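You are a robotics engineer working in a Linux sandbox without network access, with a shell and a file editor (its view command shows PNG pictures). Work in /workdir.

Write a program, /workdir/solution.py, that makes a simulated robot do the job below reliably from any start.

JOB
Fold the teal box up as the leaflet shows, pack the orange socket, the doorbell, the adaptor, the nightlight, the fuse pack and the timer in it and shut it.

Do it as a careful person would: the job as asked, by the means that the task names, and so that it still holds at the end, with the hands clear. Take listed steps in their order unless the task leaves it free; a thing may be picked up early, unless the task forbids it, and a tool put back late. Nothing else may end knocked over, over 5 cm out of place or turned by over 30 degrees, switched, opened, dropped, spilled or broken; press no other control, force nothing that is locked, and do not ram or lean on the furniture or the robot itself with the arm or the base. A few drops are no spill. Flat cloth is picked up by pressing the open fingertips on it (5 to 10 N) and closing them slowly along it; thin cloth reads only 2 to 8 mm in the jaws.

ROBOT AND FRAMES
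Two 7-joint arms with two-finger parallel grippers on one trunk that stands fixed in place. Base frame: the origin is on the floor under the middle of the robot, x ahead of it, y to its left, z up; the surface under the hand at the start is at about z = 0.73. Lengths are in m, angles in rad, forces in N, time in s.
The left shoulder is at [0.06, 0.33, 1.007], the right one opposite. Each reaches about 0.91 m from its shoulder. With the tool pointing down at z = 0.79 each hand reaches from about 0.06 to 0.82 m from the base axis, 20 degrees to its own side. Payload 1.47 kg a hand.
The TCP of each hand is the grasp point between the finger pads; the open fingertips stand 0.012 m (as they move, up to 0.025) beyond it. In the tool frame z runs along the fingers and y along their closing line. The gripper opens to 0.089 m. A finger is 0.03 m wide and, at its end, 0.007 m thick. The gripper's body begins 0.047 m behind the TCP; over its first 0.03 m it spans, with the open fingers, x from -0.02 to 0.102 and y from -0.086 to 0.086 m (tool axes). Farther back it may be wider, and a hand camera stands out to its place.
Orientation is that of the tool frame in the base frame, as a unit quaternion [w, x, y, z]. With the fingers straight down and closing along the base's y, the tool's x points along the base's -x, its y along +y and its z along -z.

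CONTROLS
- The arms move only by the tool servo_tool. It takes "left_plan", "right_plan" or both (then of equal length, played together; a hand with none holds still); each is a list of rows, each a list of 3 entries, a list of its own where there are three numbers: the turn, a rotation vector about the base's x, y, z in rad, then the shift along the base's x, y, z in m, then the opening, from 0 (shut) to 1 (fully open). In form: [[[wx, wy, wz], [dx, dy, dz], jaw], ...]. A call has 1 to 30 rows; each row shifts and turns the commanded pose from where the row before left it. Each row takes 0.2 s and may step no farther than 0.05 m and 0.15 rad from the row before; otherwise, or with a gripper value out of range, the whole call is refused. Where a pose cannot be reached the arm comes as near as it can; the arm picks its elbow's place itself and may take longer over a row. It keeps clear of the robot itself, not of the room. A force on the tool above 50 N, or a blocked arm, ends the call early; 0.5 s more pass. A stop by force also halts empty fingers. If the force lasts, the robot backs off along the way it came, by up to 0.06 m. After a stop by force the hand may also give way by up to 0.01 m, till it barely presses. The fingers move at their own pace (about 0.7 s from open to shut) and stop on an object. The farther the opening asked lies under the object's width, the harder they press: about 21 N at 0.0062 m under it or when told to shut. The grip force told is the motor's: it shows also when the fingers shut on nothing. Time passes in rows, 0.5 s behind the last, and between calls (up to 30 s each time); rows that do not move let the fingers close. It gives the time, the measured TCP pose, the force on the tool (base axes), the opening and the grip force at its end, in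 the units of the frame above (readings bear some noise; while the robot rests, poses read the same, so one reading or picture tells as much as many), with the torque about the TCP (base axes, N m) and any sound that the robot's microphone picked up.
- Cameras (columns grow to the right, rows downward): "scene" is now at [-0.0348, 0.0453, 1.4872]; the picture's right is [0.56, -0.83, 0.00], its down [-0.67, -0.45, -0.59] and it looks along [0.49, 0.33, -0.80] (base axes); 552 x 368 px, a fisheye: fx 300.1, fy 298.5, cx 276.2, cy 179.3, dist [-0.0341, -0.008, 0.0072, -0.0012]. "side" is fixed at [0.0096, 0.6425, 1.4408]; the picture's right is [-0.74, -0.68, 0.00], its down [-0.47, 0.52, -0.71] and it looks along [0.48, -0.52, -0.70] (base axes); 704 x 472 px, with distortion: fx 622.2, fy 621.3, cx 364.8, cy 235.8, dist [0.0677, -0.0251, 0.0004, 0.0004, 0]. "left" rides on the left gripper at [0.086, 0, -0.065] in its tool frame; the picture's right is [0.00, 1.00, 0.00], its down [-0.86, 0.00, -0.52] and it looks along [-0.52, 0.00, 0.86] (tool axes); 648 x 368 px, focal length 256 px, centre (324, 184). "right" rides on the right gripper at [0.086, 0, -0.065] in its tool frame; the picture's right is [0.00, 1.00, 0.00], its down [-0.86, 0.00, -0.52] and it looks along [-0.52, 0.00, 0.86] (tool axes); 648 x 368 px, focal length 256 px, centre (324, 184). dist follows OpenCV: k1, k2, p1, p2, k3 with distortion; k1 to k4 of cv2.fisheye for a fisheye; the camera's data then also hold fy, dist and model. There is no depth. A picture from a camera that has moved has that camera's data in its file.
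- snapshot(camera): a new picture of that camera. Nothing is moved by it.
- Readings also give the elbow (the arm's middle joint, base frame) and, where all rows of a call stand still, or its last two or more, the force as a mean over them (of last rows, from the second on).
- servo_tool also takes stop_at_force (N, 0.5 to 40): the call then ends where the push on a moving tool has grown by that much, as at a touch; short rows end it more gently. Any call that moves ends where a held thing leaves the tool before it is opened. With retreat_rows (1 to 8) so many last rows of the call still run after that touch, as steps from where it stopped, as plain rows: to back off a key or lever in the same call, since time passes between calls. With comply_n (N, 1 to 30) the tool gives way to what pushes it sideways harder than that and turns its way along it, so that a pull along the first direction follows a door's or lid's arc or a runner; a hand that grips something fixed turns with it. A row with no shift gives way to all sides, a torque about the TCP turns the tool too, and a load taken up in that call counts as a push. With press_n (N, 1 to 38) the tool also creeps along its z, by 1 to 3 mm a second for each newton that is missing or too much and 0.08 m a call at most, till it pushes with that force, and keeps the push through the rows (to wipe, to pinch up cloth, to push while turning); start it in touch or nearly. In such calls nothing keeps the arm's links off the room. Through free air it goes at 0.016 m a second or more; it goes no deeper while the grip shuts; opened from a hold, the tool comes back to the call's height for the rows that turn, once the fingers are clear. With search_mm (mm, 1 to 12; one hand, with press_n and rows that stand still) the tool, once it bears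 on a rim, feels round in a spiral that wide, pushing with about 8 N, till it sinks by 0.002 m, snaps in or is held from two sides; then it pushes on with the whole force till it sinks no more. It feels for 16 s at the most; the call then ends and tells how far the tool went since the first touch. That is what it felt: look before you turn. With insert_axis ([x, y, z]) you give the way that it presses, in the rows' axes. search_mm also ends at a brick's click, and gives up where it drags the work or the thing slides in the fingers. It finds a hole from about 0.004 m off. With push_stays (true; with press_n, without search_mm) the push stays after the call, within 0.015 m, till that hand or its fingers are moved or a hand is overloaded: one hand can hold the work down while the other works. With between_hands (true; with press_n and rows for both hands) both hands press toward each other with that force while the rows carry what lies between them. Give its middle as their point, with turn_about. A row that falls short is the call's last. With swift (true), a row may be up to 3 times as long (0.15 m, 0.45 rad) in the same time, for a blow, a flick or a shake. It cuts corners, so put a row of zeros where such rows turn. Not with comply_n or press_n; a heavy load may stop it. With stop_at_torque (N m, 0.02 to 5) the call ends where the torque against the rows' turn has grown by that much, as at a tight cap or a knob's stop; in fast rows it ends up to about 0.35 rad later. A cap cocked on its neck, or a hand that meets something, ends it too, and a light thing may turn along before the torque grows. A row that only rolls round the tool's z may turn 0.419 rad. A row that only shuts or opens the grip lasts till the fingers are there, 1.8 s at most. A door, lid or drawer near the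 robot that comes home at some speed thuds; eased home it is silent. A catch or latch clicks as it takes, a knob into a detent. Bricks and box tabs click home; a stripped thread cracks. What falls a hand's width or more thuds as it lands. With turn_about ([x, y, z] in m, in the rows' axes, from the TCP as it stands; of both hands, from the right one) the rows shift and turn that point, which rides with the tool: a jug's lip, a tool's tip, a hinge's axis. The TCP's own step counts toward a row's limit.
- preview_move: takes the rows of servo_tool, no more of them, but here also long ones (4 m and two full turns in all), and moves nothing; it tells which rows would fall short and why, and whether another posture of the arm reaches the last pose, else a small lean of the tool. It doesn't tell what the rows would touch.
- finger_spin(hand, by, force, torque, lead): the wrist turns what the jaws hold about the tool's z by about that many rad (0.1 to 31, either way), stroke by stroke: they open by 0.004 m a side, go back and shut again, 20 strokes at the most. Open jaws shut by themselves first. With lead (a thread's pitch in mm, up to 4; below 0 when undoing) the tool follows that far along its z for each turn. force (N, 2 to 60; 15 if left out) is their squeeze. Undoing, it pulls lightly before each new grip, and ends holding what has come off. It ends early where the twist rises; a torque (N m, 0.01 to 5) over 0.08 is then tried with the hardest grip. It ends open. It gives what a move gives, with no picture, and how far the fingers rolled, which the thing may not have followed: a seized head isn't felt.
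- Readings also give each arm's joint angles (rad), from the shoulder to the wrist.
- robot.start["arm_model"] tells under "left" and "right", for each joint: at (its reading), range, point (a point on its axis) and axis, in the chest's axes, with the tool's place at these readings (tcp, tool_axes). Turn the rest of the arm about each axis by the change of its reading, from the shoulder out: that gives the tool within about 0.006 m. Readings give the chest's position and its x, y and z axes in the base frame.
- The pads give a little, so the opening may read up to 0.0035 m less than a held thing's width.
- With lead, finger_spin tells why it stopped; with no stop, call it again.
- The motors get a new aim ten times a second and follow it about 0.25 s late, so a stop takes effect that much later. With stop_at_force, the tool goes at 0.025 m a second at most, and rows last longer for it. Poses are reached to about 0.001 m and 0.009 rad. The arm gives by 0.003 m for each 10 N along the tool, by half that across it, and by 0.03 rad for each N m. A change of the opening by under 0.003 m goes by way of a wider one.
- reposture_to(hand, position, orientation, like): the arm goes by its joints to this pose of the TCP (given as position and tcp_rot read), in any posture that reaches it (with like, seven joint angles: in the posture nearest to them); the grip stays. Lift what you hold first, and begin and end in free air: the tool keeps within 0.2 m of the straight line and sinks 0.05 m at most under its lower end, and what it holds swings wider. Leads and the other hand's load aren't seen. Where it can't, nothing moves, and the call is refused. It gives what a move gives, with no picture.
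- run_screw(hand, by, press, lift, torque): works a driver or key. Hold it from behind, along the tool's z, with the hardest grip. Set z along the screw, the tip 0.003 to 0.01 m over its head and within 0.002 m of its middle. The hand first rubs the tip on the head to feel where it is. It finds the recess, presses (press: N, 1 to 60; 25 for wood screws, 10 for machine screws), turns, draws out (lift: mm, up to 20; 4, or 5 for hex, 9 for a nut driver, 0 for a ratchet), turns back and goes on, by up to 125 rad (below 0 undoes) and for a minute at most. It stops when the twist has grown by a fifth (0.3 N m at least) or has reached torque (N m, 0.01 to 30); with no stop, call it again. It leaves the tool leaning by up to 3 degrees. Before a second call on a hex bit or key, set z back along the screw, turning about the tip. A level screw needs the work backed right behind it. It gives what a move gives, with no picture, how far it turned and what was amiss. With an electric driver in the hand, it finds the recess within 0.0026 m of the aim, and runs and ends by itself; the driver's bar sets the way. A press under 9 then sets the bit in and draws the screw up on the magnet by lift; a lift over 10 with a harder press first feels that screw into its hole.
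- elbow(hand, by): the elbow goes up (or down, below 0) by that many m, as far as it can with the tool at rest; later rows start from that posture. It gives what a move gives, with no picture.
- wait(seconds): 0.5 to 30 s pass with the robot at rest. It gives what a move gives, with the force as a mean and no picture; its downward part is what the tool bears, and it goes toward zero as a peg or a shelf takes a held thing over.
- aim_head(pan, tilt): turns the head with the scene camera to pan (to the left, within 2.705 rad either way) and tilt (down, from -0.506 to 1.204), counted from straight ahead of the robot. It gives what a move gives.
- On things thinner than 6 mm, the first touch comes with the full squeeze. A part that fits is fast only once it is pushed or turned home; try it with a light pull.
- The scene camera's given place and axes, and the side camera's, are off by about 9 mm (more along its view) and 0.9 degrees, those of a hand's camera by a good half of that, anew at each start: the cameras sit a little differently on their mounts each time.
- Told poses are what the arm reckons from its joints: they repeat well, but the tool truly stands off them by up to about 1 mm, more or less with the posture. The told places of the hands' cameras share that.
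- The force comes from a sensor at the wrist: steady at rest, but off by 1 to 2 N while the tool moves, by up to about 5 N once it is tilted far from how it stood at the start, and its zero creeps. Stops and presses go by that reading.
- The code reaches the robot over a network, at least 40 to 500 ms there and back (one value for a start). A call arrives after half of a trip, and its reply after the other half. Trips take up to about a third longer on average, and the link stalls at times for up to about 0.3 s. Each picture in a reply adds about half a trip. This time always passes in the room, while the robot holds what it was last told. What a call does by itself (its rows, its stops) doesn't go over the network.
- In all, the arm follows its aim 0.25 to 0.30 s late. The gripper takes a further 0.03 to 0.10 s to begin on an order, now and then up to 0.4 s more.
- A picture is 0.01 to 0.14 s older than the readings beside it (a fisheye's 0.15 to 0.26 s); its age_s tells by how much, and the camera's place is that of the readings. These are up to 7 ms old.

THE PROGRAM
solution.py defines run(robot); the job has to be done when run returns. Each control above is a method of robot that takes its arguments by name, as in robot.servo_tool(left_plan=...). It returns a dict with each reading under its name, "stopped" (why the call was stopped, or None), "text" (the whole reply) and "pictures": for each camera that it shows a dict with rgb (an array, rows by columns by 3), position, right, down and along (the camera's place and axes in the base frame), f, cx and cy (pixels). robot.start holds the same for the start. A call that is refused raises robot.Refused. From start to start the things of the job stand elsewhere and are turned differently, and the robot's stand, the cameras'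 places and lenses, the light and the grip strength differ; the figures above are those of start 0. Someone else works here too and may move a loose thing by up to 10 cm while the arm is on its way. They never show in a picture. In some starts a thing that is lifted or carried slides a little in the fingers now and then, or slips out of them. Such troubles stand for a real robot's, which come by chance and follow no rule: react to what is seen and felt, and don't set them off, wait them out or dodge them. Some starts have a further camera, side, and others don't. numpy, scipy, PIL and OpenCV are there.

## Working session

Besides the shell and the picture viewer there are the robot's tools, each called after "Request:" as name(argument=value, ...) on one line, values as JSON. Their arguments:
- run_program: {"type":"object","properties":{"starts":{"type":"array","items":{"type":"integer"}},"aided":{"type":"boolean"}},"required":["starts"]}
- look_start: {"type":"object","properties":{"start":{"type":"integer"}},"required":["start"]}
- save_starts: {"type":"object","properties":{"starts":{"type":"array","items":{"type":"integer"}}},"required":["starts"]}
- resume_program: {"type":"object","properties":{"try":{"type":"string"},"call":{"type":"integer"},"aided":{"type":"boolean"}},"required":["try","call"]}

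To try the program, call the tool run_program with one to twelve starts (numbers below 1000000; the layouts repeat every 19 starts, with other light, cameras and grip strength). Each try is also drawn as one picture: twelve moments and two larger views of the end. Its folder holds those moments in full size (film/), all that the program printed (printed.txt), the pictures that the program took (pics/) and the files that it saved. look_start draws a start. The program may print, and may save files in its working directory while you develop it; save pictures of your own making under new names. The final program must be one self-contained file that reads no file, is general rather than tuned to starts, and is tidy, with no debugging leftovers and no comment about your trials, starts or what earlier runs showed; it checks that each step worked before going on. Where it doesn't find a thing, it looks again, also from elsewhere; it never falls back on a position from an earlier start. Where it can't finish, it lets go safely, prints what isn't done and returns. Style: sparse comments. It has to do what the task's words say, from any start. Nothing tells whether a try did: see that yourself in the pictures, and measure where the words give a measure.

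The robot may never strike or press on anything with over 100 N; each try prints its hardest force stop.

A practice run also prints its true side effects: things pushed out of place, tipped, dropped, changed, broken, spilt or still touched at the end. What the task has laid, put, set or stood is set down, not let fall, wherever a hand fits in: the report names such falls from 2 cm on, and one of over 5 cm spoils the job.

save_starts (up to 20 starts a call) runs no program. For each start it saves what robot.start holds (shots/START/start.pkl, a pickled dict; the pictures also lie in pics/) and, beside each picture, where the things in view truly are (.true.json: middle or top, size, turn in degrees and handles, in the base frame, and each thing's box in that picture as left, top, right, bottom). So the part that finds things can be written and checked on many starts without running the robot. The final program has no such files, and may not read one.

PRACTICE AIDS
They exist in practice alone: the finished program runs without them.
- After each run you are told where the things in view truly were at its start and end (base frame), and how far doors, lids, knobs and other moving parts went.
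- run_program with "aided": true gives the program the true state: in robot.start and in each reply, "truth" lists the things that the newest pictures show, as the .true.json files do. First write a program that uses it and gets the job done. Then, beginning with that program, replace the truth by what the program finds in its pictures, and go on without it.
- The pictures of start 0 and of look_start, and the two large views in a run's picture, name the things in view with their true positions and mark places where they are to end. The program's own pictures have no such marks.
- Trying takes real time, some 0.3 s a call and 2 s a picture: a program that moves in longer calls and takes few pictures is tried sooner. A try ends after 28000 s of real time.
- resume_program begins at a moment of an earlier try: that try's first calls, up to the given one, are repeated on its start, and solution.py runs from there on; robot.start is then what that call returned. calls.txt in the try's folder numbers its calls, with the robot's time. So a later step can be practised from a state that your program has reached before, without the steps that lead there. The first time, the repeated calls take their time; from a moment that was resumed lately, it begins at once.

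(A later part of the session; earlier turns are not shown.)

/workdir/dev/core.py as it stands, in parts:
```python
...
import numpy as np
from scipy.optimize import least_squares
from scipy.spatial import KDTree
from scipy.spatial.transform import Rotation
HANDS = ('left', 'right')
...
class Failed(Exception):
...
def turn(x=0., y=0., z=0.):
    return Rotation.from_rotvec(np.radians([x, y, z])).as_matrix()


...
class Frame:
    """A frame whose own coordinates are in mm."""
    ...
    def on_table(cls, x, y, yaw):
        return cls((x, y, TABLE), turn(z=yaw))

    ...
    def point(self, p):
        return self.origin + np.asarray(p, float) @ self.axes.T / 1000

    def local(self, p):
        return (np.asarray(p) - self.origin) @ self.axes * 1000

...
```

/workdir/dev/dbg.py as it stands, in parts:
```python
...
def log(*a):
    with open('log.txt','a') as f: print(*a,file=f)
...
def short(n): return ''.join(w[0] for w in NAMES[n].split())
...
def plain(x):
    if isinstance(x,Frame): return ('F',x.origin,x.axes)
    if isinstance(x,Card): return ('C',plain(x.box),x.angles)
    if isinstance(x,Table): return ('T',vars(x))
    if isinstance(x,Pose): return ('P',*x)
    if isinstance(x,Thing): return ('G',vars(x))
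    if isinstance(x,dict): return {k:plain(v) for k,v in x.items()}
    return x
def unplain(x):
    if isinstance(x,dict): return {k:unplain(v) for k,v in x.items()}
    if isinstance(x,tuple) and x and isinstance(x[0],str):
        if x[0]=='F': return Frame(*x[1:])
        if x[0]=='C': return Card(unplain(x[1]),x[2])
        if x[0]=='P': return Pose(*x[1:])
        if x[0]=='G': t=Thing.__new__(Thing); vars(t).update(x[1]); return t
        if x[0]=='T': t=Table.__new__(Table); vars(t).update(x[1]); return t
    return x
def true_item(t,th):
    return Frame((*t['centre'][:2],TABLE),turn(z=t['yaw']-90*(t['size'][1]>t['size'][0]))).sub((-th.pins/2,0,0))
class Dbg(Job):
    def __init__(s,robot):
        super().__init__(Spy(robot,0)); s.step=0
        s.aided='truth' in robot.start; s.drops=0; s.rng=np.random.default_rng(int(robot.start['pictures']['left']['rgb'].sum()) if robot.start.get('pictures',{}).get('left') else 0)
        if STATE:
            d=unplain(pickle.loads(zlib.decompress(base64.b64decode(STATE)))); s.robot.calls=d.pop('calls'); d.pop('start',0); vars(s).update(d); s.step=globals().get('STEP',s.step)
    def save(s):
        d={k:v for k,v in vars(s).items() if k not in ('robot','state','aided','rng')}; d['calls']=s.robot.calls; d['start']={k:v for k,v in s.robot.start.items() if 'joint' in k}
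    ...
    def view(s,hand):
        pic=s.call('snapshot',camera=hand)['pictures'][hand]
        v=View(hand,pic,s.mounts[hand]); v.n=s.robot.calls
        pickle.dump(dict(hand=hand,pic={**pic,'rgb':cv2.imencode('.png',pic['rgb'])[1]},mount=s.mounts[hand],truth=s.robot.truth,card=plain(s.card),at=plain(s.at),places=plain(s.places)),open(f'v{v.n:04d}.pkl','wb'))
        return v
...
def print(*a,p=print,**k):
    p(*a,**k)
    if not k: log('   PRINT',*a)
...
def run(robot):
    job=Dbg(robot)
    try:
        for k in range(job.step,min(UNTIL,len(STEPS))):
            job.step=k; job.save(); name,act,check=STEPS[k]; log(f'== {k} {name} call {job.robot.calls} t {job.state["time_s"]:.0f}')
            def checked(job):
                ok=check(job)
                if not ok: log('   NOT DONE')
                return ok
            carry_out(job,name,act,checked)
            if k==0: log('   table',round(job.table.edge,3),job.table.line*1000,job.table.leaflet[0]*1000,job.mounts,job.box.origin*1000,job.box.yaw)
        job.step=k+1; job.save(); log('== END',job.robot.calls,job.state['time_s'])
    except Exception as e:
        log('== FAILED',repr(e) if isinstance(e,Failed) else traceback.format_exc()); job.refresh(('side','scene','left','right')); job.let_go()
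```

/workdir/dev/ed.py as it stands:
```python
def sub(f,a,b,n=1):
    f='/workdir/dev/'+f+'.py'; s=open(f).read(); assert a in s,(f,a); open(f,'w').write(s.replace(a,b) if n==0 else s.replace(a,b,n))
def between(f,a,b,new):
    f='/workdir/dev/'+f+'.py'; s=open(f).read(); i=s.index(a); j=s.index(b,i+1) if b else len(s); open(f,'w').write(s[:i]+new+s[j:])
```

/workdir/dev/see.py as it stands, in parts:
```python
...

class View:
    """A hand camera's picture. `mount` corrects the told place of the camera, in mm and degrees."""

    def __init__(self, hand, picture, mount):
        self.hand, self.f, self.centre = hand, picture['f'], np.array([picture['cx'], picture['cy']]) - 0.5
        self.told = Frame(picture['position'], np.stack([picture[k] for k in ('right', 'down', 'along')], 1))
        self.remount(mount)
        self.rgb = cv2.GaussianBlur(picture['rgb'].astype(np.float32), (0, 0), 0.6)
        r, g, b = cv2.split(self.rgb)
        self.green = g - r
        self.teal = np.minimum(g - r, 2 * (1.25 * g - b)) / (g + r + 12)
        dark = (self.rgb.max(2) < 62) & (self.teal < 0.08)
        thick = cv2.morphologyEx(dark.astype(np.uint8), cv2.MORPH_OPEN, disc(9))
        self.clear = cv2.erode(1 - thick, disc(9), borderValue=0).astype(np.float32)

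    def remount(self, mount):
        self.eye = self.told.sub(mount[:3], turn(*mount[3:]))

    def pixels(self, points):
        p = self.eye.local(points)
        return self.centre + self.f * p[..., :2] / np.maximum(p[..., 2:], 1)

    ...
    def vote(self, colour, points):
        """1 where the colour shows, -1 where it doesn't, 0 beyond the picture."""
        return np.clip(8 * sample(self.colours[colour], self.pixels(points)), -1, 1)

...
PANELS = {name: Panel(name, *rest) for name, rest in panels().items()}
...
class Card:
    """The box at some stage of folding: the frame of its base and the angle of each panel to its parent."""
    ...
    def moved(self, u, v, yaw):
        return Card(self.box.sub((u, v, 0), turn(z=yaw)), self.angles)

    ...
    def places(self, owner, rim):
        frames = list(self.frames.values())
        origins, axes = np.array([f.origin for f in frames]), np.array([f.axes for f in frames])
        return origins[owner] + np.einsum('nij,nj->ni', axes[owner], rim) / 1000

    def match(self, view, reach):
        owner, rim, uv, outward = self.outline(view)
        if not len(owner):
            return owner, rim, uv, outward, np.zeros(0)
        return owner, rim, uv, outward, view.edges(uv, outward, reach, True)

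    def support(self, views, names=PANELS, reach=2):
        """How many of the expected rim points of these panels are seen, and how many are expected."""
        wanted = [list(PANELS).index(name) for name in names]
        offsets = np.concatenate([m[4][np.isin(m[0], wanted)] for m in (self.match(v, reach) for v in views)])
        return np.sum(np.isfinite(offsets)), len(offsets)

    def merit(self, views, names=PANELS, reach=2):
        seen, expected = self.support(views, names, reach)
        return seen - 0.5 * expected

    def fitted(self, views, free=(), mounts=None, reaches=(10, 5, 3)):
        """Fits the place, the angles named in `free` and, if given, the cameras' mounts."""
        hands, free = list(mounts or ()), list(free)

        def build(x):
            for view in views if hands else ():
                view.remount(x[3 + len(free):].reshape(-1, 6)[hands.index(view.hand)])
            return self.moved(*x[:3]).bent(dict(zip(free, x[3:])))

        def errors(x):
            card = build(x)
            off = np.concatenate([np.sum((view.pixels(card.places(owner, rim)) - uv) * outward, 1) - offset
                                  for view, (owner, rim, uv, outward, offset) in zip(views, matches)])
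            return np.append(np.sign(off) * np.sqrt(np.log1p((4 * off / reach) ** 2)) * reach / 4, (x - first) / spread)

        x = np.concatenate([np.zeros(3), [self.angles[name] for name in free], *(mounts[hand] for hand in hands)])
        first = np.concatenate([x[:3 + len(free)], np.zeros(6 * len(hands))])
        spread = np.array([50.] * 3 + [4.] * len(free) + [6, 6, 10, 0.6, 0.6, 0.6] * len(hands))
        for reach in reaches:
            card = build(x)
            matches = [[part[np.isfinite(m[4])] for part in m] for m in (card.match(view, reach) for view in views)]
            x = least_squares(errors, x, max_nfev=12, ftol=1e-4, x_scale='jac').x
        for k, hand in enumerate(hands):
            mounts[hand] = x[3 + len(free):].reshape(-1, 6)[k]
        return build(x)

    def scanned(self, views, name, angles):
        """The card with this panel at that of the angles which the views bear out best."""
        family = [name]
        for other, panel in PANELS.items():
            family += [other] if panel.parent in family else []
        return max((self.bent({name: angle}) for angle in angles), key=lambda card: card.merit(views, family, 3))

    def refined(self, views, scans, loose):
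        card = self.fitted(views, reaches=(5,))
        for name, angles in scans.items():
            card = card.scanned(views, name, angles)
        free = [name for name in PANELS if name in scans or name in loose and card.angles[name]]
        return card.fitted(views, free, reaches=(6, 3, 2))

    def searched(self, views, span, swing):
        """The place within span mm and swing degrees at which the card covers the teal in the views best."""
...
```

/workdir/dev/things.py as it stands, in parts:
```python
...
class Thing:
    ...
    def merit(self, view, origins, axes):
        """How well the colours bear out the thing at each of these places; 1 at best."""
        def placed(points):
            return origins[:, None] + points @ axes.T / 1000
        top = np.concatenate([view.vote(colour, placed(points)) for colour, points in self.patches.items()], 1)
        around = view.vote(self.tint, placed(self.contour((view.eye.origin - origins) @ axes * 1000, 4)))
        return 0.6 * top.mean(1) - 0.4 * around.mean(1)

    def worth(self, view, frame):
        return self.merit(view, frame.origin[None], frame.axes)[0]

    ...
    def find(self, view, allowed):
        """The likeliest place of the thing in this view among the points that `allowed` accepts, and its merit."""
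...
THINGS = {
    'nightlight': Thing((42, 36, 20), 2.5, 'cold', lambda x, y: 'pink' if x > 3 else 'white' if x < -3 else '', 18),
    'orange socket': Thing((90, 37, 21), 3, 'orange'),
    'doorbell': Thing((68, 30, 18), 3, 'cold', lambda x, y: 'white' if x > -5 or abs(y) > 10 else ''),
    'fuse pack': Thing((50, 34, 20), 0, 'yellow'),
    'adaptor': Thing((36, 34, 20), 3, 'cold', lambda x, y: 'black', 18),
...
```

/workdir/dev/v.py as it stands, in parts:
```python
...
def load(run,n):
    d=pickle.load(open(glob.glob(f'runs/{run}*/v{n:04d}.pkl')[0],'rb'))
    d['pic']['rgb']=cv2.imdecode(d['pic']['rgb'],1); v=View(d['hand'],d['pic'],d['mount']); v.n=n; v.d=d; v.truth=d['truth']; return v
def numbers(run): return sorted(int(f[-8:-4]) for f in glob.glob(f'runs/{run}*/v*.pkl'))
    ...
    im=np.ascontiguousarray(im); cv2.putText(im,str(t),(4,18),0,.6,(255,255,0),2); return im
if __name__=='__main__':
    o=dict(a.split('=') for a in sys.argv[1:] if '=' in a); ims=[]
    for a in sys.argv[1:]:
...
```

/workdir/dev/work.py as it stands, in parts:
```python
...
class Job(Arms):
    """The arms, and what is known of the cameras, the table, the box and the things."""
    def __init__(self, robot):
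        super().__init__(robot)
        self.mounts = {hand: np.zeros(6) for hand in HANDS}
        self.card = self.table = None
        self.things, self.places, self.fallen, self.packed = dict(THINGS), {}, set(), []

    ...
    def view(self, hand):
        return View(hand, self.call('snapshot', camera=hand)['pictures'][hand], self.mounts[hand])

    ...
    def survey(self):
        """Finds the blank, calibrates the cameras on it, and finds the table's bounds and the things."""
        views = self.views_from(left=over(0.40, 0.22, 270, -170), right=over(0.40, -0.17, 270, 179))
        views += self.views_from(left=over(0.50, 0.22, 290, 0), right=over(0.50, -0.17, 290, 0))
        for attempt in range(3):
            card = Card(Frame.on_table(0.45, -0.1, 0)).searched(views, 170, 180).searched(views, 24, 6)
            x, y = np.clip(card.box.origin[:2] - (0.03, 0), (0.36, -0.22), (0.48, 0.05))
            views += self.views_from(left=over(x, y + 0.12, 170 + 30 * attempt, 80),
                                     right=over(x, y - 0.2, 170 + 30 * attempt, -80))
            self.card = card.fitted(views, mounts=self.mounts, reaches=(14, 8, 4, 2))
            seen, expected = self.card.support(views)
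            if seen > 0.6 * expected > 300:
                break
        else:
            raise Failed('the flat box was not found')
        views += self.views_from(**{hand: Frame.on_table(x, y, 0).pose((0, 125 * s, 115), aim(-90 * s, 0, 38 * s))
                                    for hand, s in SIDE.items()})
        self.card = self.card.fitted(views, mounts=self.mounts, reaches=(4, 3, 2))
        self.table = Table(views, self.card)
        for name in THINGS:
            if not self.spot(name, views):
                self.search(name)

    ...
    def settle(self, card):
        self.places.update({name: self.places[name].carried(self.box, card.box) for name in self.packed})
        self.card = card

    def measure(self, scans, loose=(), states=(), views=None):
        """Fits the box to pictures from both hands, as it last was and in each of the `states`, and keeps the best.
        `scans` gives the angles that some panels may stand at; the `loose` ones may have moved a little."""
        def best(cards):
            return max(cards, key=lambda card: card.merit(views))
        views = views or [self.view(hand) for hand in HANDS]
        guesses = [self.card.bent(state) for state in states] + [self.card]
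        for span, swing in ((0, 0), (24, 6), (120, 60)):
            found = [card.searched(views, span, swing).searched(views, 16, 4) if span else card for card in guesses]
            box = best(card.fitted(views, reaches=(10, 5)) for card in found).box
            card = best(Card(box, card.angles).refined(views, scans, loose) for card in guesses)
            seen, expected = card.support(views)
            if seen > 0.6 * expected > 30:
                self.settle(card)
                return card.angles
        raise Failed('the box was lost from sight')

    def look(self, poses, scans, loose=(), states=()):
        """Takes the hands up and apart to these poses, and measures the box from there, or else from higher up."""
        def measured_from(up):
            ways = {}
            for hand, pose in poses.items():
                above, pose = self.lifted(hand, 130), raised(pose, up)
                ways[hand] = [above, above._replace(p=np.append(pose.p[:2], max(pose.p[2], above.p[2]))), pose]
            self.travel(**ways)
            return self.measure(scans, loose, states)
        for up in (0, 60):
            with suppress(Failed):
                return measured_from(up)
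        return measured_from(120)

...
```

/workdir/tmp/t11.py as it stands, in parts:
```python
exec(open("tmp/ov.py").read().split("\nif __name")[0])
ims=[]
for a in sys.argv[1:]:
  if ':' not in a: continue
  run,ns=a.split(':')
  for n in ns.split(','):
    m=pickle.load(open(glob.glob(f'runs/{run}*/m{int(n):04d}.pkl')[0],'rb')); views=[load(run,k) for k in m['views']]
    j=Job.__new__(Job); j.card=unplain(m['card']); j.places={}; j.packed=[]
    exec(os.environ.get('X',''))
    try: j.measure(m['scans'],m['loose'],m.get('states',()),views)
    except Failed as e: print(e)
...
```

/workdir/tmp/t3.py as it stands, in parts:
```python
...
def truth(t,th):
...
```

View /workdir/tmp/a.png

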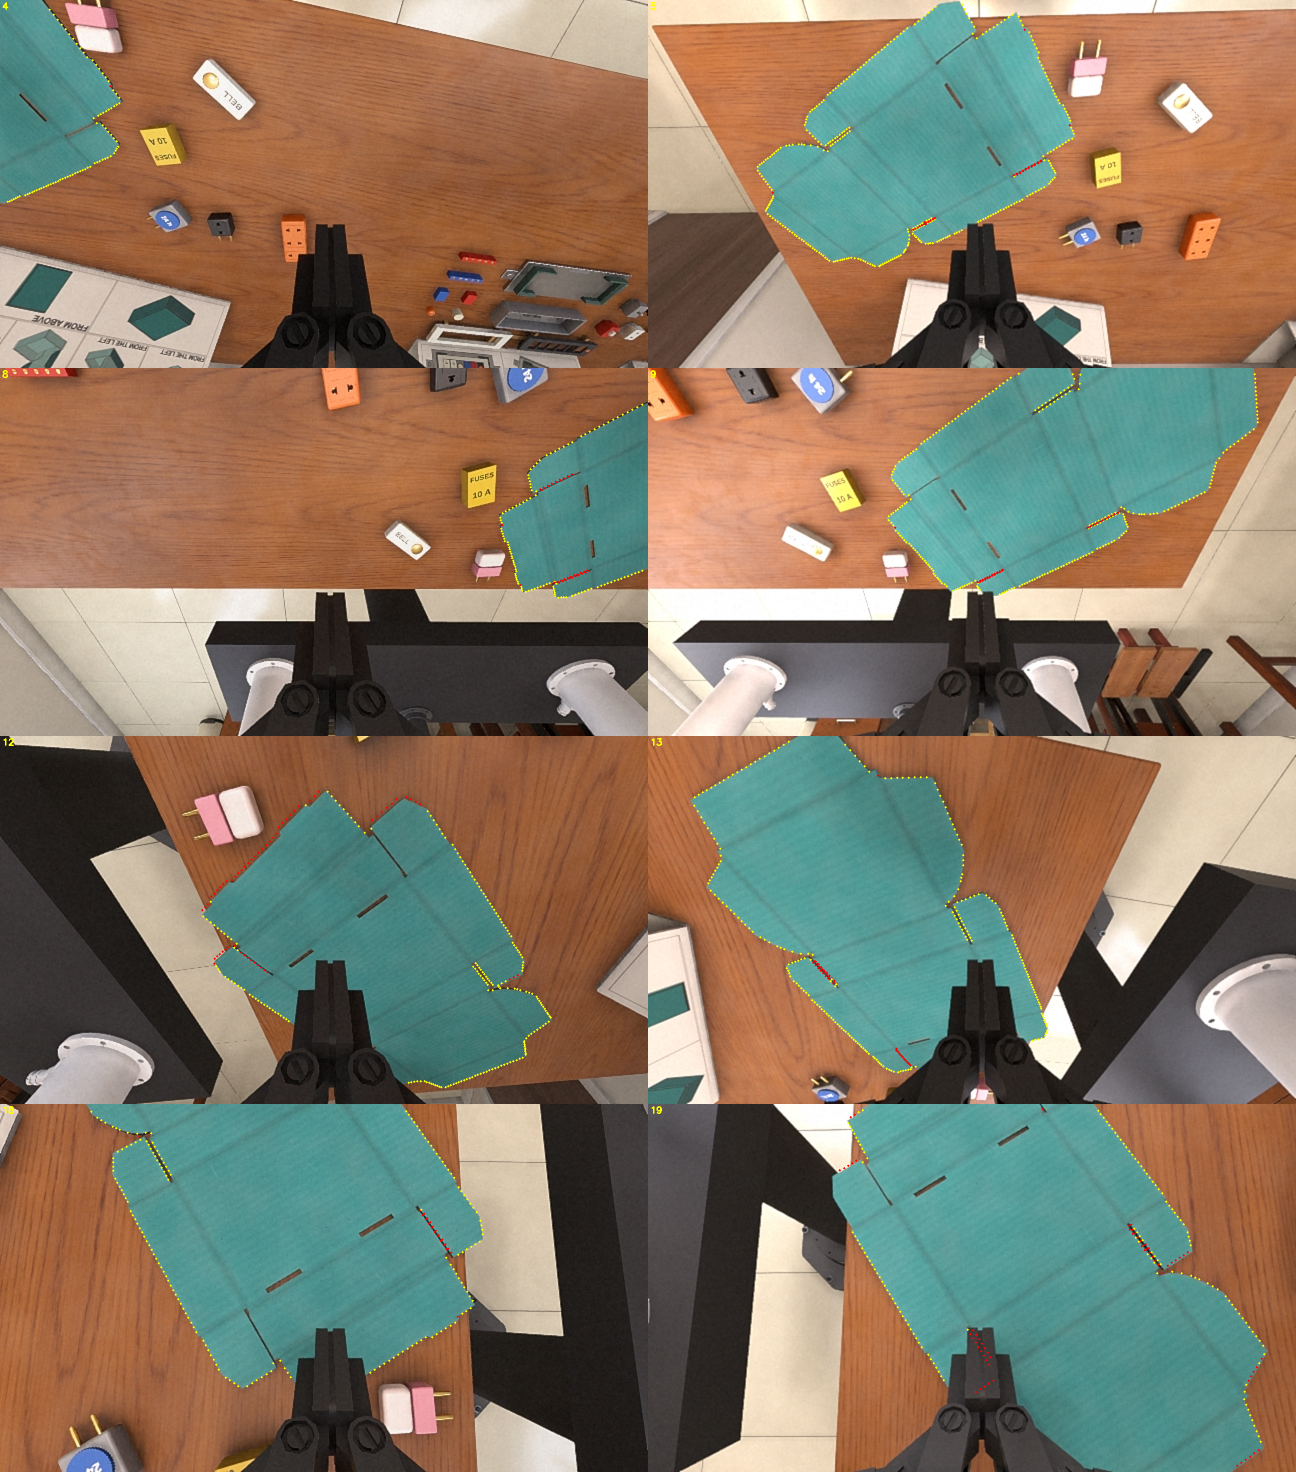

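```bash
cd /workdir && grep -m1 -B7 -A5 'stops so far' runs/058_start83/log.txt | sed 's/ J\[[^]]*\]//g' | cut -c1-240; echo; sed 's/ J\[[^]]*\]//g' runs/058_start88/log.txt | grep -E 'spot|FORCED|PRINT|==|NOT DONE|grasp:1011|set_down:1063' | cut -c1-150 | sed -n 1,75p
```

```text
   LOST
   PRINT Trouble while trying to pack the things: the box was lost from sight
[410 846] let_go:926 |r [-268.7   20.6  211.9] e[-0.1  0.   0. ] F[-0.5 -0.1 -0.8] g88.8
[411 848] let_go:927 |r [-268.4   21.   256.4] e[ 0.3  0.4 -0.5] F[-0.6 -0.1 -0.9] g88.8
[412 848] let_go:928 |r [-268.3   21.   256.3] e[ 0.4  0.4 -0.6] F[-0.8 -0.2 -0.8] g88.8
[413 851] put_back:915 |l [181.1  19.8  96.9] e[ 0.4 -0.3 -0.5] F[-0.6  0.4 -0.5] g43.9
   FORCED DROP 415
[416 855] put_back:916 |l [180.5  20.7  41.4] e[0. 0. 0.] F[0.  0.3 0.8] g40.1 || stops so far: 1, the hardest at 50 N || touch
[417 856] put_back:917 |l [180.4  20.7  41.4] e[-0.1  0.   0. ] F[-0.6  0.4  0. ] g49.9 || stops so far: 1, the hardest at 50 N
[418 858] let_go:926 |l [180.4  20.6  41.4] e[-0.1 -0.1  0. ] F[-0.5  0.6  0.1] g58.1 || stops so far: 1, the hardest at 50 N
[419 860] let_go:927 |l [180.6  21.   86.2] e[ 0.1  0.7 -0.2] F[-0.4  0.5 -0.4] g58.1 || stops so far: 1, the hardest at 50 N
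[420 862] let_go:928 |l [180.6  20.8 180. ] e[0.1 0.5 0. ] F[-0.1  0.6  0. ] g58.1 || stops so far: 1, the hardest at 50 N
[424 871] look_across:1574 |l [169.7   0.5 192.2] e[-0.3  0.5  0.2] F[-0.4  0.3 -0.1] g88.8 |r [-169.7    0.3  192.6] e[0.3 0.3 0.6] F[-0.7  0.  -0.8] g88.8 || left hand out of reach, approached as far as the arm can: row 1 || stops so far:

== 0 look over the table call 0 t 0
   spot nightlight True [669.3 276.4] -3 err [ 1.5 -1.6] 4
   spot orange socket True [404.7 305.9] 152 err [ 1.6 -0.2] 0
   spot doorbell True [424.7 189.1] -105 err [0.7 1.6] -0
   spot fuse pack True [505.3 318.6] 59 err [-0.2 -0.9] -1
   spot adaptor True [539.2 186.5] 176 err [0.8 0.9] 0
   spot timer True [638.1 165.1] -125 err [ 0.8 -0.7] -0
== 1 clear a space call 21 t 40
   spot doorbell True [425.3 188. ] -105 err [-0.2  0.7] -0
   spot doorbell True [426.1 187.7] -105 err [-0.2 -0.2] -0
[29 59] grasp:1011 |l [ 67.5 249.9  28.3] e[-0.3  0.1  0.4] F[-0.6 -0.4 -0.6] g68.0
   spot doorbell True [578.4 274.8] -90 err [-0.2  0.6] -0
   spot adaptor True [539.1 187.3] 176 err [0.9 0.1] 0
   spot adaptor True [539.2 186.9] 177 err [0.8 0.5] 1
[44 82] grasp:1011 |l [157.8 180.6  33.4] e[ 0.7  0.2 -0. ] F[-0.2  0.3 -0.5] g34.0
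   FORCED DROP 46
   spot adaptor True fallen v49 0s up MOVED 61 [509.  211.4] -167 err [ 0.6 -0.4] -1 z10/10
   spot adaptor True fallen v51 0s up [509.1 211. ] -167 err [ 0.6 -0. ] -1 z10/10
   spot adaptor True fallen v53 0s up [509.5 211.1] -167 err [0.2 0.1] -1 z10/10
[56 100] grasp:1011 |l [148.2 217.3  33.1] e[-0.  -0.3 -0.3] F[-0.7  0.2 -0.5] g34.4
   spot adaptor True fallen v64 0s up [579.7 364.2] 178 err [ 1.3 -0.3] -1 z10/10
   spot timer True [638.2 165.4] -125 err [ 0.5 -0.8] -0
   spot timer True [638.2 165.6] -125 err [ 0.4 -0.9] 0
[71 124] grasp:1011 |l [223.  102.9  32.9] e[ 0.1 -0.4  0.5] F[-0.3  0.4 -0.4] g44.1
   FORCED DROP 73
   spot timer True fallen v76 0s up MOVED 33 [670.2 231.7] 174 err [ 0.8 -0.5] -0 z9/10
   spot timer True fallen v78 0s up [669.6 231. ] 174 err [1.4 0.2] -0 z9/10
   spot timer True fallen v80 0s up [670.5 230.6] 173 err [0.4 0.5] -1 z9/10
[83 145] grasp:1011 |l [276.9 140.4  48.1] e[ 1.  -1.   3.2] F[0.4 0.2 4.4] g0.0
   spot timer True fallen v87 0s up MOVED 21 [678.3 249.6] 165 err [1.3 0.6] -1 z9/10
   spot timer True fallen v89 1s down [678.3 251.3] 166 err [ 1.8 -1.1] -0 z9/10
   spot timer True fallen v91 0s up [678.1 248.8] 166 err [1.4 1.4] 0 z9/10
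[94 162] grasp:1011 |l [295.  152.8  44.2] e[ 0.  -0.3 -0.6] F[ 0.2  0.6 -1.7] g0.0
   spot timer True fallen v98 1s BLOT 51x32 MOVED 25 [702.7 247.3] 29 err [-6.9  8.4] -118 z19/10
[101 176] grasp:1011 |l [305.2 125.9  46.1] e[-0.4 -0.2  0.3] F[-0.3 -0.7  1.7] g0.0
   spot timer True fallen v105 0s BLOT 45x36 MOVED 16 [711.5 260.9] 63 err [-5.  -1.7] -93 z19/10
[108 190] grasp:1011 |l [338.9 134.9  49.5] e[-0.1  0.4  0.2] F[-0.6 -0.  -0.9] g0.0
   spot timer True fallen v112 1s BLOT 47x31 [712.9 262.7] 63 err [-5.6 -3.9] -93 z19/10
[115 203] grasp:1011 |l [341.2 134.8  49.5] e[-0.  -0.3 -0.1] F[-0.6 -0.1 -0.6] g0.0
   spot timer True fallen v119 1s BLOT 47x31 [712.5 262.9] 63 err [-5.1 -4. ] -93 z19/10
[122 216] grasp:1011 |l [341.6 135.4  49.8] e[ 0.7 -0.1  0.2] F[-0.6  0.2 -0.5] g0.0
   spot timer True fallen v126 0s BLOT 47x32 [712.7 263.3] 63 err [-5.1 -4.4] -93 z19/10
[129 228] grasp:1011 |l [342.1 135.7  49.3] e[ 0.7 -0.  -0.2] F[ 0.1  0.1 -0.7] g0.0
   spot timer True fallen v133 0s BLOT 47x32 [712.5 262.9] 63 err [-5.1 -4. ] -93 z19/10
[136 240] grasp:1011 |l [341.2 135.5  49.7] e[ 0.2 -0.   0.2] F[-0.1  0.4 -0.7] g0.0
   spot timer True fallen v140 1s BLOT 48x32 [712.5 262.9] 63 err [-5.1 -4. ] -93 z19/10
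[143 253] grasp:1011 |l [340.5 135.2  49.5] e[-0.5 -0.3 -0. ] F[-0.5  0.1 -1. ] g0.0
   spot timer True fallen v147 0s BLOT 47x32 [712.7 263.3] 63 err [-5.1 -4.4] -93 z19/10
[150 266] grasp:1011 |l [341.6 135.4  49.7] e[ 0.3 -0.3  0.2] F[-0.9  0.2 -1. ] g0.0
   spot timer True fallen v154 0s BLOT 47x32 [712.5 262.9] 63 err [-5.1 -4. ] -93 z19/10
[157 278] grasp:1011 |l [340.7 135.2  49.6] e[-0.2 -0.3  0.1] F[-0.5 -0.1 -0.9] g0.0
   spot timer True fallen v161 1s BLOT 47x32 [712.7 263.3] 63 err [-5.1 -4.4] -93 z19/10
[164 291] grasp:1011 |l [341.3 136.2  49.8] e[-0.1  0.5  0.3] F[-0.6 -0.1 -0.9] g0.0
   spot timer True fallen v168 1s BLOT 47x32 [712.5 262.9] 63 err [-5.1 -4. ] -93 z19/10
[171 304] grasp:1011 |l [340.3 135.7  49.5] e[-0.6  0.2 -0. ] F[-0.6  0.5 -1.1] g0.0
   spot timer True fallen v175 1s BLOT 47x32 [712.5 262.9] 63 err [-5.1 -4. ] -93 z19/10
[178 316] grasp:1011 |l [341.4 135.5  49.8] e[ 0.4 -0.1  0.3] F[-0.8 -0.3 -1.3] g0.0
   spot timer True fallen v182 1s BLOT 47x32 [712.7 263.3] 63 err [-5.1 -4.4] -93 z19/10
[185 329] grasp:1011 |l [340.8 135.7  49.6] e[-0.6 -0.   0.1] F[-0.2  0.2 -1. ] g0.0
   spot timer True fallen v189 1s BLOT 47x32 [712.5 262.9] 63 err [-5.1 -4. ] -93 z19/10
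[192 342] grasp:1011 |l [340.4 135.6  50. ] e[-0.6  0.1  0.5] F[-0.6  0.3 -1.1] g0.0
   spot timer True fallen v196 1s BLOT 47x32 [712.7 263.3] 63 err [-5.1 -4.4] -93 z19/10
[199 355] grasp:1011 |l [340.9 135.1  50.2] e[-0.5 -0.6  0.7] F[-0.8  0.4 -1. ] g0.0
   spot timer True fallen v203 0s BLOT 47x32 [712.5 262.9] 63 err [-5.1 -4. ] -93 z19/10
[206 368] grasp:1011 |l [341.1 135.2  49.8] e[ 0.1 -0.3  0.3] F[-0.9  0.5 -1. ] g0.0
   spot timer True fallen v210 0s BLOT 47x32 [712.5 262.9] 63 err [-5.1 -4. ] -93 z19/10
[213 380] grasp:1011 |l [340.9 135.4  49.7] e[-0.1 -0.1  0.2] F[-0.8  0.3 -1.2] g0.0
   spot timer True fallen v217 0s BLOT 48x31 [712.1 263.1] 63 err [-4.7 -4. ] -93 z19/10
[220 393] grasp:1011 |l [341.  135.9  49.7] e[ 0.2 -0.   0.1] F[-0.8  0.2 -0.9] g0.0
   spot timer True fallen v224 0s BLOT 48x32 [712.1 263.1] 63 err [-4.7 -4. ] -93 z19/10
[227 405] grasp:1011 |l [340.8 136.2  49.8] e[-0.   0.3  0.3] F[-0.7  0.1 -1.1] g0.0
   spot timer True fallen v231 0s BLOT 47x33 [712.3 262.5] 63 err [-5.1 -3.5] -93 z19/10
[234 418] grasp:1011 |l [340.4 135.4  49.9] e[-0.2  0.1  0.4] F[-1.   0.3 -0.8] g0.0
   spot timer True fallen v238 0s BLOT 47x32 [712.5 262.9] 63 err [-5.1 -4. ] -93 z19/10
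[241 430] grasp:1011 |l [341.3 135.1  49.2] e[ 0.3 -0.4 -0.3] F[-0.7  0.3 -1.3] g0.0
```

```bash
cd /workdir && sed 's/ J\[[^]]*\]//g' runs/058_start88/log.txt | grep -E '^\[(7[7-9]|8[0-5]|9[0-6]) ' | cut -c1-170; python3 dev/v.py 058_start88:80,87,98,119
```

```text
[77 137] close_in:993 |l [213.5 176.5 132. ] e[ 0.9 -0.3 -0.4] F[ 0.2 -0.3 -1.5] g56.1
[79 140] close_in:993 |l [253.2 154.8  69.9] e[-0.3  0.2 -0.5] F[ 0.1 -0.3 -1.3] g56.1
[81 141] grasp:1008 |l [263.8 148.4  57.8] e[ 0.6 -0.6  1. ] F[ 0.4  0.1 -1. ] g56.1
[82 143] grasp:1009 |l [275.9 141.4  40.9] e[0. 0. 0.] F[ 0.  -0.3  0. ] g56.1 || touch
[83 145] grasp:1011 |l [276.9 140.4  48.1] e[ 1.  -1.   3.2] F[0.4 0.2 4.4] g0.0
[84 147] grasp:1018 |l [277.2 140.2  47.8] e[ 1.4 -1.2  2.9] F[ 0.   0.  -1.3] g56.5
[85 149] grasp:1019 |l [252.5 154.3  72.5] e[-0.  -0.4 -0.2] F[ 0.3 -0.2 -1.3] g56.5
[90 156] close_in:993 |l [275.7 169.2  70.5] e[ 0.  -0.8  0.1] F[ 0.1  0.  -1.1] g56.5
[92 158] grasp:1008 |l [281.9 162.1  57.3] e[-0.2  0.4  0.5] F[-0.1 -0.4 -1.4] g56.5
[93 160] grasp:1009 |l [295.  153.1  40.8] e[0. 0. 0.] F[ 0.2  0.2 -0.3] g56.5 || touch
[94 162] grasp:1011 |l [295.  152.8  44.2] e[ 0.  -0.3 -0.6] F[ 0.2  0.6 -1.7] g0.0
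[95 164] grasp:1018 |l [295.1 152.6  44.5] e[ 0.1 -0.5 -0.3] F[ 0.   0.4 -1.5] g56.1
[96 165] grasp:1019 |l [271.8 168.2  72.3] e[-0.4 -0.6 -0.4] F[ 0.1  0.2 -1.8] g56.1
```

View /workdir/tmp/a.png

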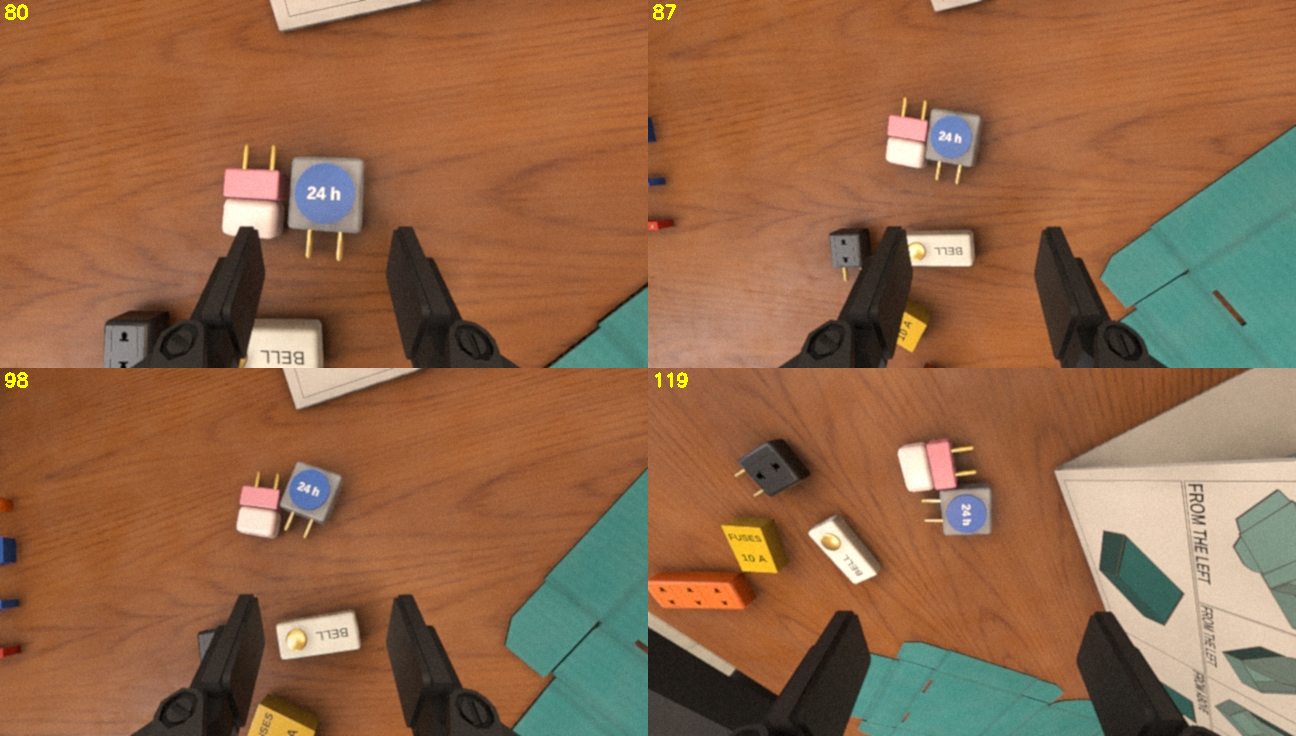

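```bash
cd /workdir && mkdir -p tmp/bak058 && cp dev/*.py tmp/bak058/ && cat > tmp/t32.py <<'E'
exec(open("dev/v.py").read().split("\nif __name")[0])
for n in (80,87,89,98,105,112,119):
    v=load('058_start88',n); t=''
    for name in ('timer','nightlight'):
        th=THINGS[name]; m,f=th.find(v,lambda p:np.ones(p.shape[:-1],bool)); g=true_item(v.truth[name],th)
        top=np.concatenate([v.vote(c,f.point(p)) for c,p in th.patches.items()]).mean()
        t+=f' {name} {m:.2f} top {top:.2f} worth {th.worth(v,f):.2f} err{g.local(f.origin)[:2]} {(f.yaw-g.yaw+180)%360-180:.0f} |'
    print(n,t)
E
python3 tmp/t32.py; cat dev/ed.py
```

```text
80  timer 0.93 top 1.00 worth 0.90 err[0.4 0.5] -1 | nightlight 0.70 top 0.89 worth 0.62 err[-0.1 -1.4] 1 |
87  timer 0.85 top 1.00 worth 0.83 err[1.4 0.6] -0 | nightlight 0.83 top 1.00 worth 0.81 err[ 0.  -0.7] 1 |
89  timer 0.81 top 1.00 worth 0.83 err[ 1.8 -1.2] -0 | nightlight 0.81 top 1.00 worth 0.82 err[ 0.3 -0.4] 0 |
98  timer 0.90 top 1.00 worth 0.93 err[1.3 0.9] -0 | nightlight 0.89 top 1.00 worth 0.93 err[-0.8 -1.5] 1 |
105  timer 0.96 top 1.00 worth 0.94 err[1.1 0.4] -0 | nightlight 0.95 top 1.00 worth 0.93 err[ 0.4 -0.3] 0 |
112  timer 0.92 top 1.00 worth 0.92 err[ 1.2 -0.1] -0 | nightlight 0.90 top 1.00 worth 0.92 err[0.5 0.3] -0 |
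119  timer 0.92 top 0.99 worth 0.92 err[ 1.3 -0.1] -0 | nightlight 0.90 top 1.00 worth 0.92 err[0.5 0.3] -0 |
def sub(f,a,b,n=1):
    f='/workdir/dev/'+f+'.py'; s=open(f).read(); assert a in s,(f,a); open(f,'w').write(s.replace(a,b) if n==0 else s.replace(a,b,n))
def between(f,a,b,new):
    f='/workdir/dev/'+f+'.py'; s=open(f).read(); i=s.index(a); j=s.index(b,i+1) if b else len(s); open(f,'w').write(s[:i]+new+s[j:])
```

```bash
cd /workdir && python3 - <<'E'
exec(open('dev/ed.py').read())
# --- calibration that goes on
sub('core',"from scipy.optimize import least_squares\n","from scipy.linalg import block_diag\nfrom scipy.optimize import least_squares\n")
sub('see','''class View:
    """A hand camera's picture. `mount` corrects the told place of the camera, in mm and degrees."""

    def __init__(self, hand, picture, mount):
''','''class Mounts:
    """Corrections to the told places of both hand cameras, in mm and degrees, and the weight they have so far."""

    def __init__(self, values=(0,) * 12):
        self.values, self.weight = np.array(values, float), np.diag(1 / np.array([6, 6, 10, 0.6, 0.6, 0.6] * 2))


class View:
    """A hand camera's picture."""

    def __init__(self, hand, picture, corrections):
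''')
sub('see',"        self.remount(mount)\n","        self.remount(corrections)\n")
sub('see','''    def remount(self, mount):
        self.eye = self.told.sub(mount[:3], turn(*mount[3:]))
''','''    def remount(self, corrections):
        shift, angles = corrections.reshape(2, 2, 3)[HANDS.index(self.hand)]
        self.eye = self.told.sub(shift, turn(*angles))
''')
between('see',"    def merit(self, views, names=PANELS, reach=2):","    def scanned(",'''    def merit(self, views, names=PANELS, reach=2):
        seen, expected = self.support(views, names, reach)
        return seen - 0.5 * expected

    def share_seen(self, views, least=50):
        seen, expected = self.support(views)
        return seen / max(expected, least)

    def fitted(self, views, free=(), mounts=None, reaches=(10, 5, 3)):
        """Fits the place and the angles named in `free`, and improves the cameras' mounts if they are given."""
        def build(x):
            for view in views if mounts else ():
                view.remount(x[-12:])
            return self.moved(*x[:3]).bent(dict(zip(free, x[3:])))

        def errors(x):
            card = build(x)
            off = np.concatenate([np.sum((view.pixels(card.places(owner, rim)) - uv) * outward, 1) - offset
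                                  for view, (owner, rim, uv, outward, offset) in zip(views, matches)])
            return np.append(np.sign(off) * np.sqrt(np.log1p((4 * off / reach) ** 2)) * reach / 4, weight @ (x - first))

        first, weight = np.array([0., 0, 0, *(self.angles[name] for name in free)]), np.diag([0.02] * 3 + [0.25] * len(free))
        if mounts:
            first, weight = np.append(first, mounts.values), block_diag(weight, mounts.weight)
        x = first
        for reach in reaches:
            card = build(x)
            matches = [[part[np.isfinite(m[4])] for part in m] for m in (card.match(view, reach) for view in views)]
            fit = least_squares(errors, x, max_nfev=12, ftol=1e-4, x_scale='jac')
            x = fit.x
        if mounts:
            mounts.values, mounts.weight = x[-12:], np.linalg.qr(fit.jac, mode='r')[-12:, -12:]
        return build(x)

''')
sub('work',"        self.mounts = {hand: np.zeros(6) for hand in HANDS}\n        self.card = self.table = None\n","        self.mounts, self.card, self.table = Mounts(), None, None\n")
sub('work',"['pictures'][hand], self.mounts[hand])","['pictures'][hand], self.mounts.values)")
sub('work','''            self.card = card.fitted(views, mounts=self.mounts, reaches=(14, 8, 4, 2))
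            seen, expected = self.card.support(views)
            if seen > 0.6 * expected > 300:
                break
''','''            mounts = Mounts()
            self.card = card.fitted(views, mounts=mounts, reaches=(14, 8, 4, 2))
            if self.card.share_seen(views, 500) > 0.6:
                break
''')
sub('work','''        self.card = self.card.fitted(views, mounts=self.mounts, reaches=(4, 3, 2))
''','''        self.mounts = Mounts(mounts.values)
        self.card = self.card.fitted(views, mounts=self.mounts, reaches=(4, 3, 2))
''')
between('work',"        guesses = [self.card.bent(state)","    def look(self, poses",'''        guesses, fits = [self.card.bent(state) for state in states] + [self.card], []
        for span, swing in ((0, 0), (24, 6), (120, 60)):
            found = [card.searched(views, span, swing).searched(views, 16, 4) if span else card for card in guesses]
            box = best(card.fitted(views, reaches=(10, 5)) for card in found).box
            fits.append(best(Card(box, card.angles).refined(views, scans, loose) for card in guesses))
            if fits[-1].share_seen(views) > 0.6:
                break
        card = best(fits)
        if card.share_seen(views) < 0.45:
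            raise Failed('the box was lost from sight')
        bent = [name for name in PANELS if card.angles[name] and name not in ('top', 'inner')]
        self.settle(card.fitted(views, bent, self.mounts if card.share_seen(views) > 0.6 else None, (3, 2)))
        return self.card.angles

''')
# dbg
sub('dbg',"v=View(hand,pic,s.mounts[hand])","v=View(hand,pic,s.mounts.values)")
sub('dbg',"mount=s.mounts[hand]","mount=s.mounts.values")
sub('dbg',"job.mounts,job.box","job.mounts.values,job.box")
sub('dbg',"    if isinstance(x,Pose): return","    if isinstance(x,Mounts): return ('M',x.values,x.weight)\n    if isinstance(x,Pose): return")
sub('dbg',"        if x[0]=='P':","        if x[0]=='M': t=Mounts(x[1]); t.weight=x[2]; return t\n        if x[0]=='P':")
sub('dbg',"vars(s).update(d); s.step=globals().get('STEP',s.step)","vars(s).update(d); s.step=globals().get('STEP',s.step)\n            if isinstance(s.mounts,dict): s.mounts=Mounts(np.concatenate([s.mounts[h] for h in HANDS])); s.mounts.weight*=20")
sub('v',"v=View(d['hand'],d['pic'],d['mount'])","v=View(d['hand'],d['pic'],np.resize(d['mount'],12))")
E
sed -i 's/j.places={}; j.packed=\[\]/j.places={}; j.packed=[]; j.mounts=Mounts(np.concatenate([np.resize(v.d["mount"],12)[6*k:6*k+6] for k,v in enumerate(views)])); j.mounts.weight*=20/' tmp/t11.py
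cat > tmp/t33.py <<'E'
exec(open("dev/v.py").read().split("\nif __name")[0])
for run in sys.argv[1:]:
    d=glob.glob(f'runs/{run}*')[0]; s1=unplain(pickle.load(open(d+'/state1.pkl','rb')))
    first=[load(run,n) for n in numbers(run)[:8]]
    old=np.concatenate([s1['mounts'][h] for h in HANDS]); mounts=Mounts(old); s1['card'].fitted(first,mounts=mounts,reaches=(4,3,2))
    was={int(m[1]):m for m in re.finditer(r'fit (\d+) .*sup\(\((\d+)\), (\d+)\).*err \[ *(\S+) +(\S+?) *\] (\S+)',open(d+'/log.txt').read())}
    t=''; E=[]; card=None
    for f in sorted(glob.glob(d+'/m0*.pkl'))[:27]:
        m=pickle.load(open(f,'rb')); views=[load(run,k) for k in m['views']]; n=int(f[-8:-4])
        for v in views: v.remount(mounts.values)
        j=Job.__new__(Job); j.card=unplain(m['card']); j.places={}; j.packed=[]; j.mounts=mounts
        if card: j.card=Card(j.card.box,card.angles)
        try: j.measure(m['scans'],m['loose'],m.get('states',()),views)
        except Failed: t+=' LOST'; continue
        card=j.card; b=views[-1].truth['teal box']; g=Frame.on_table(*b['centre'][:2],b['yaw']%360-180); e=[*g.local(j.box.origin)[:2],j.box.yaw-g.yaw]
        w=was.get(n); t+=f' {100*int(w[2])/int(w[3]) if w else 0:.0f}>{100*j.card.share_seen(views):.0f}'
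        if w: E.append([*map(float,w.groups()[3:]),*e])
    E=np.array(E); print(run,t,'\n   rms',np.sqrt((E**2).mean(0)).round(2),'max',abs(E).max(0).round(1),'drift',mounts.values-old,{short(k):round(float(a)) for k,a in card.angles.items()},flush=True)
E
(python3 tmp/t33.py 058_start81 058_start76 058_start85 058_start91 > tmp/o1.txt 2>&1 &  python3 tmp/t33.py 058_start83 058_start89 058_start80 058_start93 > tmp/o2.txt 2>&1; wait); cat tmp/o1.txt tmp/o2.txt
```

```text
Traceback (most recent call last):
  File "/workdir/tmp/t33.py", line 18, in <module>
    E=np.array(E); print(run,t,'\n   rms',np.sqrt((E**2).mean(0)).round(2),'max',abs(E).max(0).round(1),'drift',mounts.values-old,{short(k):round(float(a)) for k,a in card.angles.items()},flush=True)
                                                                                                                                   ~~~~~^^^
  File "<string>", line 1721, in short
KeyError: 'base'
Traceback (most recent call last):
  File "/workdir/tmp/t33.py", line 18, in <module>
    E=np.array(E); print(run,t,'\n   rms',np.sqrt((E**2).mean(0)).round(2),'max',abs(E).max(0).round(1),'drift',mounts.values-old,{short(k):round(float(a)) for k,a in card.angles.items()},flush=True)
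                                                                                                                                   ~~~~~^^^
  File "<string>", line 1721, in short
KeyError: 'base'
```

```bash
cd /workdir && sed -i 's/for k,a in card.angles.items()}/for k,a in card.angles.items() if a}/' tmp/t33.py && (python3 tmp/t33.py 058_start81 058_start76 058_start85 058_start91 > tmp/o1.txt 2>&1 &  python3 tmp/t33.py 058_start83 058_start89 058_start80 058_start93 > tmp/o2.txt 2>&1; wait); cat tmp/o1.txt tmp/o2.txt | tr -d "'"
```

```text
058_start81  78>78 92>92 89>88 85>85 85>84 89>87 86>86 88>94 77>73 75>75 79>83 72>94 70>83 74>82 66>75 0>66 61>81 0>64 63>82 0>67 60>83 0>66 62>88 
   rms [1.4 1.9 0.6 1.1 0.7 0.3] max [2.9 4.  1.8 2.6 1.8 0.5] drift [-1.7 -0.8 -0.1 -0.   0.2  0.1 -0.1 -0.2  0.2  0.  -0.   0.1] {fw: 91, wt: 82, iw: 97, bw: 40, l: 7, lf: 62, ls: 91, llw: 57, lfe: 89, lbe: 88, rs: 90, rlw: 56, rfe: 89, rbe: 87}
058_start76  79>79 97>97 91>91 94>93 87>87 89>89 89>90 96>96 91>91 90>89 91>92 93>95 87>88 84>92 75>88 74>87 77>87 78>86 74>83 73>86 77>86 72>82 64>77 75>83 77>85 92>93 91>93 
   rms [0.6 0.7 0.3 0.6 1.  0.3] max [1.3 1.6 0.5 1.3 2.1 0.6] drift [-0.3 -0.8 -0.2 -0.1  0.   0.   0.4 -0.  -0.1 -0.  -0.1  0. ] {fw: 90, wt: 82, iw: 97, bw: 86, l: 79, lf: 92, ls: 90, llw: 88, lfe: 89, lbe: 90, rs: 90, rlw: 88, rfe: 90, rbe: 90}
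058_start85  79>79 96>96 95>95 90>89 89>89 90>90 89>89 98>98 91>91 91>91 93>92 95>95 88>88 85>87 79>84 77>89 72>82 80>87 62>81 70>81 77>85 73>84 65>78 75>88 79>88 88>88 94>93 
   rms [0.3 0.7 0.4 0.4 0.7 0.4] max [0.9 1.4 0.7 1.  1.5 0.6] drift [-0.  -0.1 -0.1 -0.   0.  -0.   0.1  0.1  0.2  0.1 -0.   0.1] {fw: 89, wt: 82, iw: 97, bw: 88, l: 92, lf: 61, ls: 89, llw: 88, lfe: 88, lbe: 89, rs: 90, rlw: 88, rfe: 90, rbe: 89}
058_start91  75>76 92>92 93>91 92>90 88>86 89>88 90>90 97>96 90>90 89>90 95>95 93>94 74>81 72>78 69>85 70>87 63>76 75>79 70>79 71>83 63>79 71>86 70>82 73>85 82>89 85>85 95>92 
   rms [0.9 1.1 0.3 0.9 1.1 0.3] max [2.2 2.  0.8 1.7 2.1 0.7] drift [ 0.9 -1.6 -0.4 -0.2 -0.2 -0.1  0.1  0.  -0.   0.  -0.  -0. ] {fw: 89, wt: 82, iw: 97, bw: 88, l: 92, lf: 61, ls: 90, llw: 88, lfe: 89, lbe: 90, rs: 89, rlw: 88, rfe: 89, rbe: 96}
058_start83  77>77 93>92 91>91 86>86 85>85 85>85 85>85 92>87 90>89 91>91 95>92 90>94 83>86 82>92 79>80 72>79 70>76 76>84 61>78 69>80 74>85 70>84 0>76 76>88 61>76 69>85 74>86 
   rms [0.8 1.4 0.3 0.7 0.5 0.3] max [1.9 2.  0.7 1.3 1.7 0.7] drift [-0.2  0.1  0.1  0.   0.  -0.  -0.2  0.6  0.   0.1  0.  -0.1] {fw: 91, wt: 82, iw: 97, bw: 38, l: 8, lf: 61, ls: 91, llw: 56, lfe: 89, lbe: 88, rs: 89, rlw: 55, rfe: 90, rbe: 88}
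058_start89  78>78 91>92 88>88 84>85 82>82 80>81 77>79 95>93 90>90 88>89 89>91 92>91 74>78 77>87 88>83 75>78 69>75 75>79 64>73 66>73 69>78 72>78 0>69 79>84 62>73 72>80 77>81 
   rms [1.1 1.2 0.1 0.9 1.2 0.1] max [1.8 1.9 0.4 1.6 2.4 0.4] drift [-0.3 -0.3  0.2 -0.   0.1  0.   0.8  0.6 -0.1  0.1 -0.1 -0. ] {fw: 91, wt: 82, iw: 97, bw: 40, l: 8, lf: 62, ls: 91, llw: 55, lfe: 89, lbe: 89, rs: 89, rlw: 57, rfe: 89, rbe: 88}
058_start80  77>77 94>94 92>93 86>89 88>87 85>89 86>89 95>95 93>90 93>91 92>90 93>93 82>86 82>91 76>86 73>85 65>74 79>85 63>74 71>80 70>83 75>83 63>70 73>81 79>84 86>83 95>95 
   rms [0.8 1.6 0.4 0.4 0.9 0.3] max [1.5 2.3 0.9 0.8 2.  0.6] drift [ 1.1 -1.1 -0.1 -0.1 -0.1  0.1  1.1 -0.6 -0.  -0.1 -0.2  0.2] {fw: 90, wt: 82, iw: 97, bw: 88, l: 92, lf: 61, ls: 91, llw: 88, lfe: 89, lbe: 91, rs: 89, rlw: 88, rfe: 89, rbe: 93}
058_start93  75>75 87>88 88>88 84>83 81>81 86>88 79>81 88>98 89>90 90>91 90>82 95>91 83>82 81>91 75>84 71>86 69>87 78>85 70>85 72>85 66>86 71>86 63>76 74>85 80>83 91>88 94>93 
   rms [1.2 1.7 0.2 1.2 1.3 0.1] max [2.6 3.1 0.7 2.3 3.  0.3] drift [ 0.7 -1.6  0.3 -0.2 -0.1 -0.  -0.2 -0.5 -0.1 -0.1  0.  -0.1] {fw: 90, wt: 82, iw: 97, bw: 87, l: 93, lf: 61, ls: 90, llw: 88, lfe: 89, lbe: 90, rs: 89, rlw: 88, rfe: 89, rbe: 91}
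```

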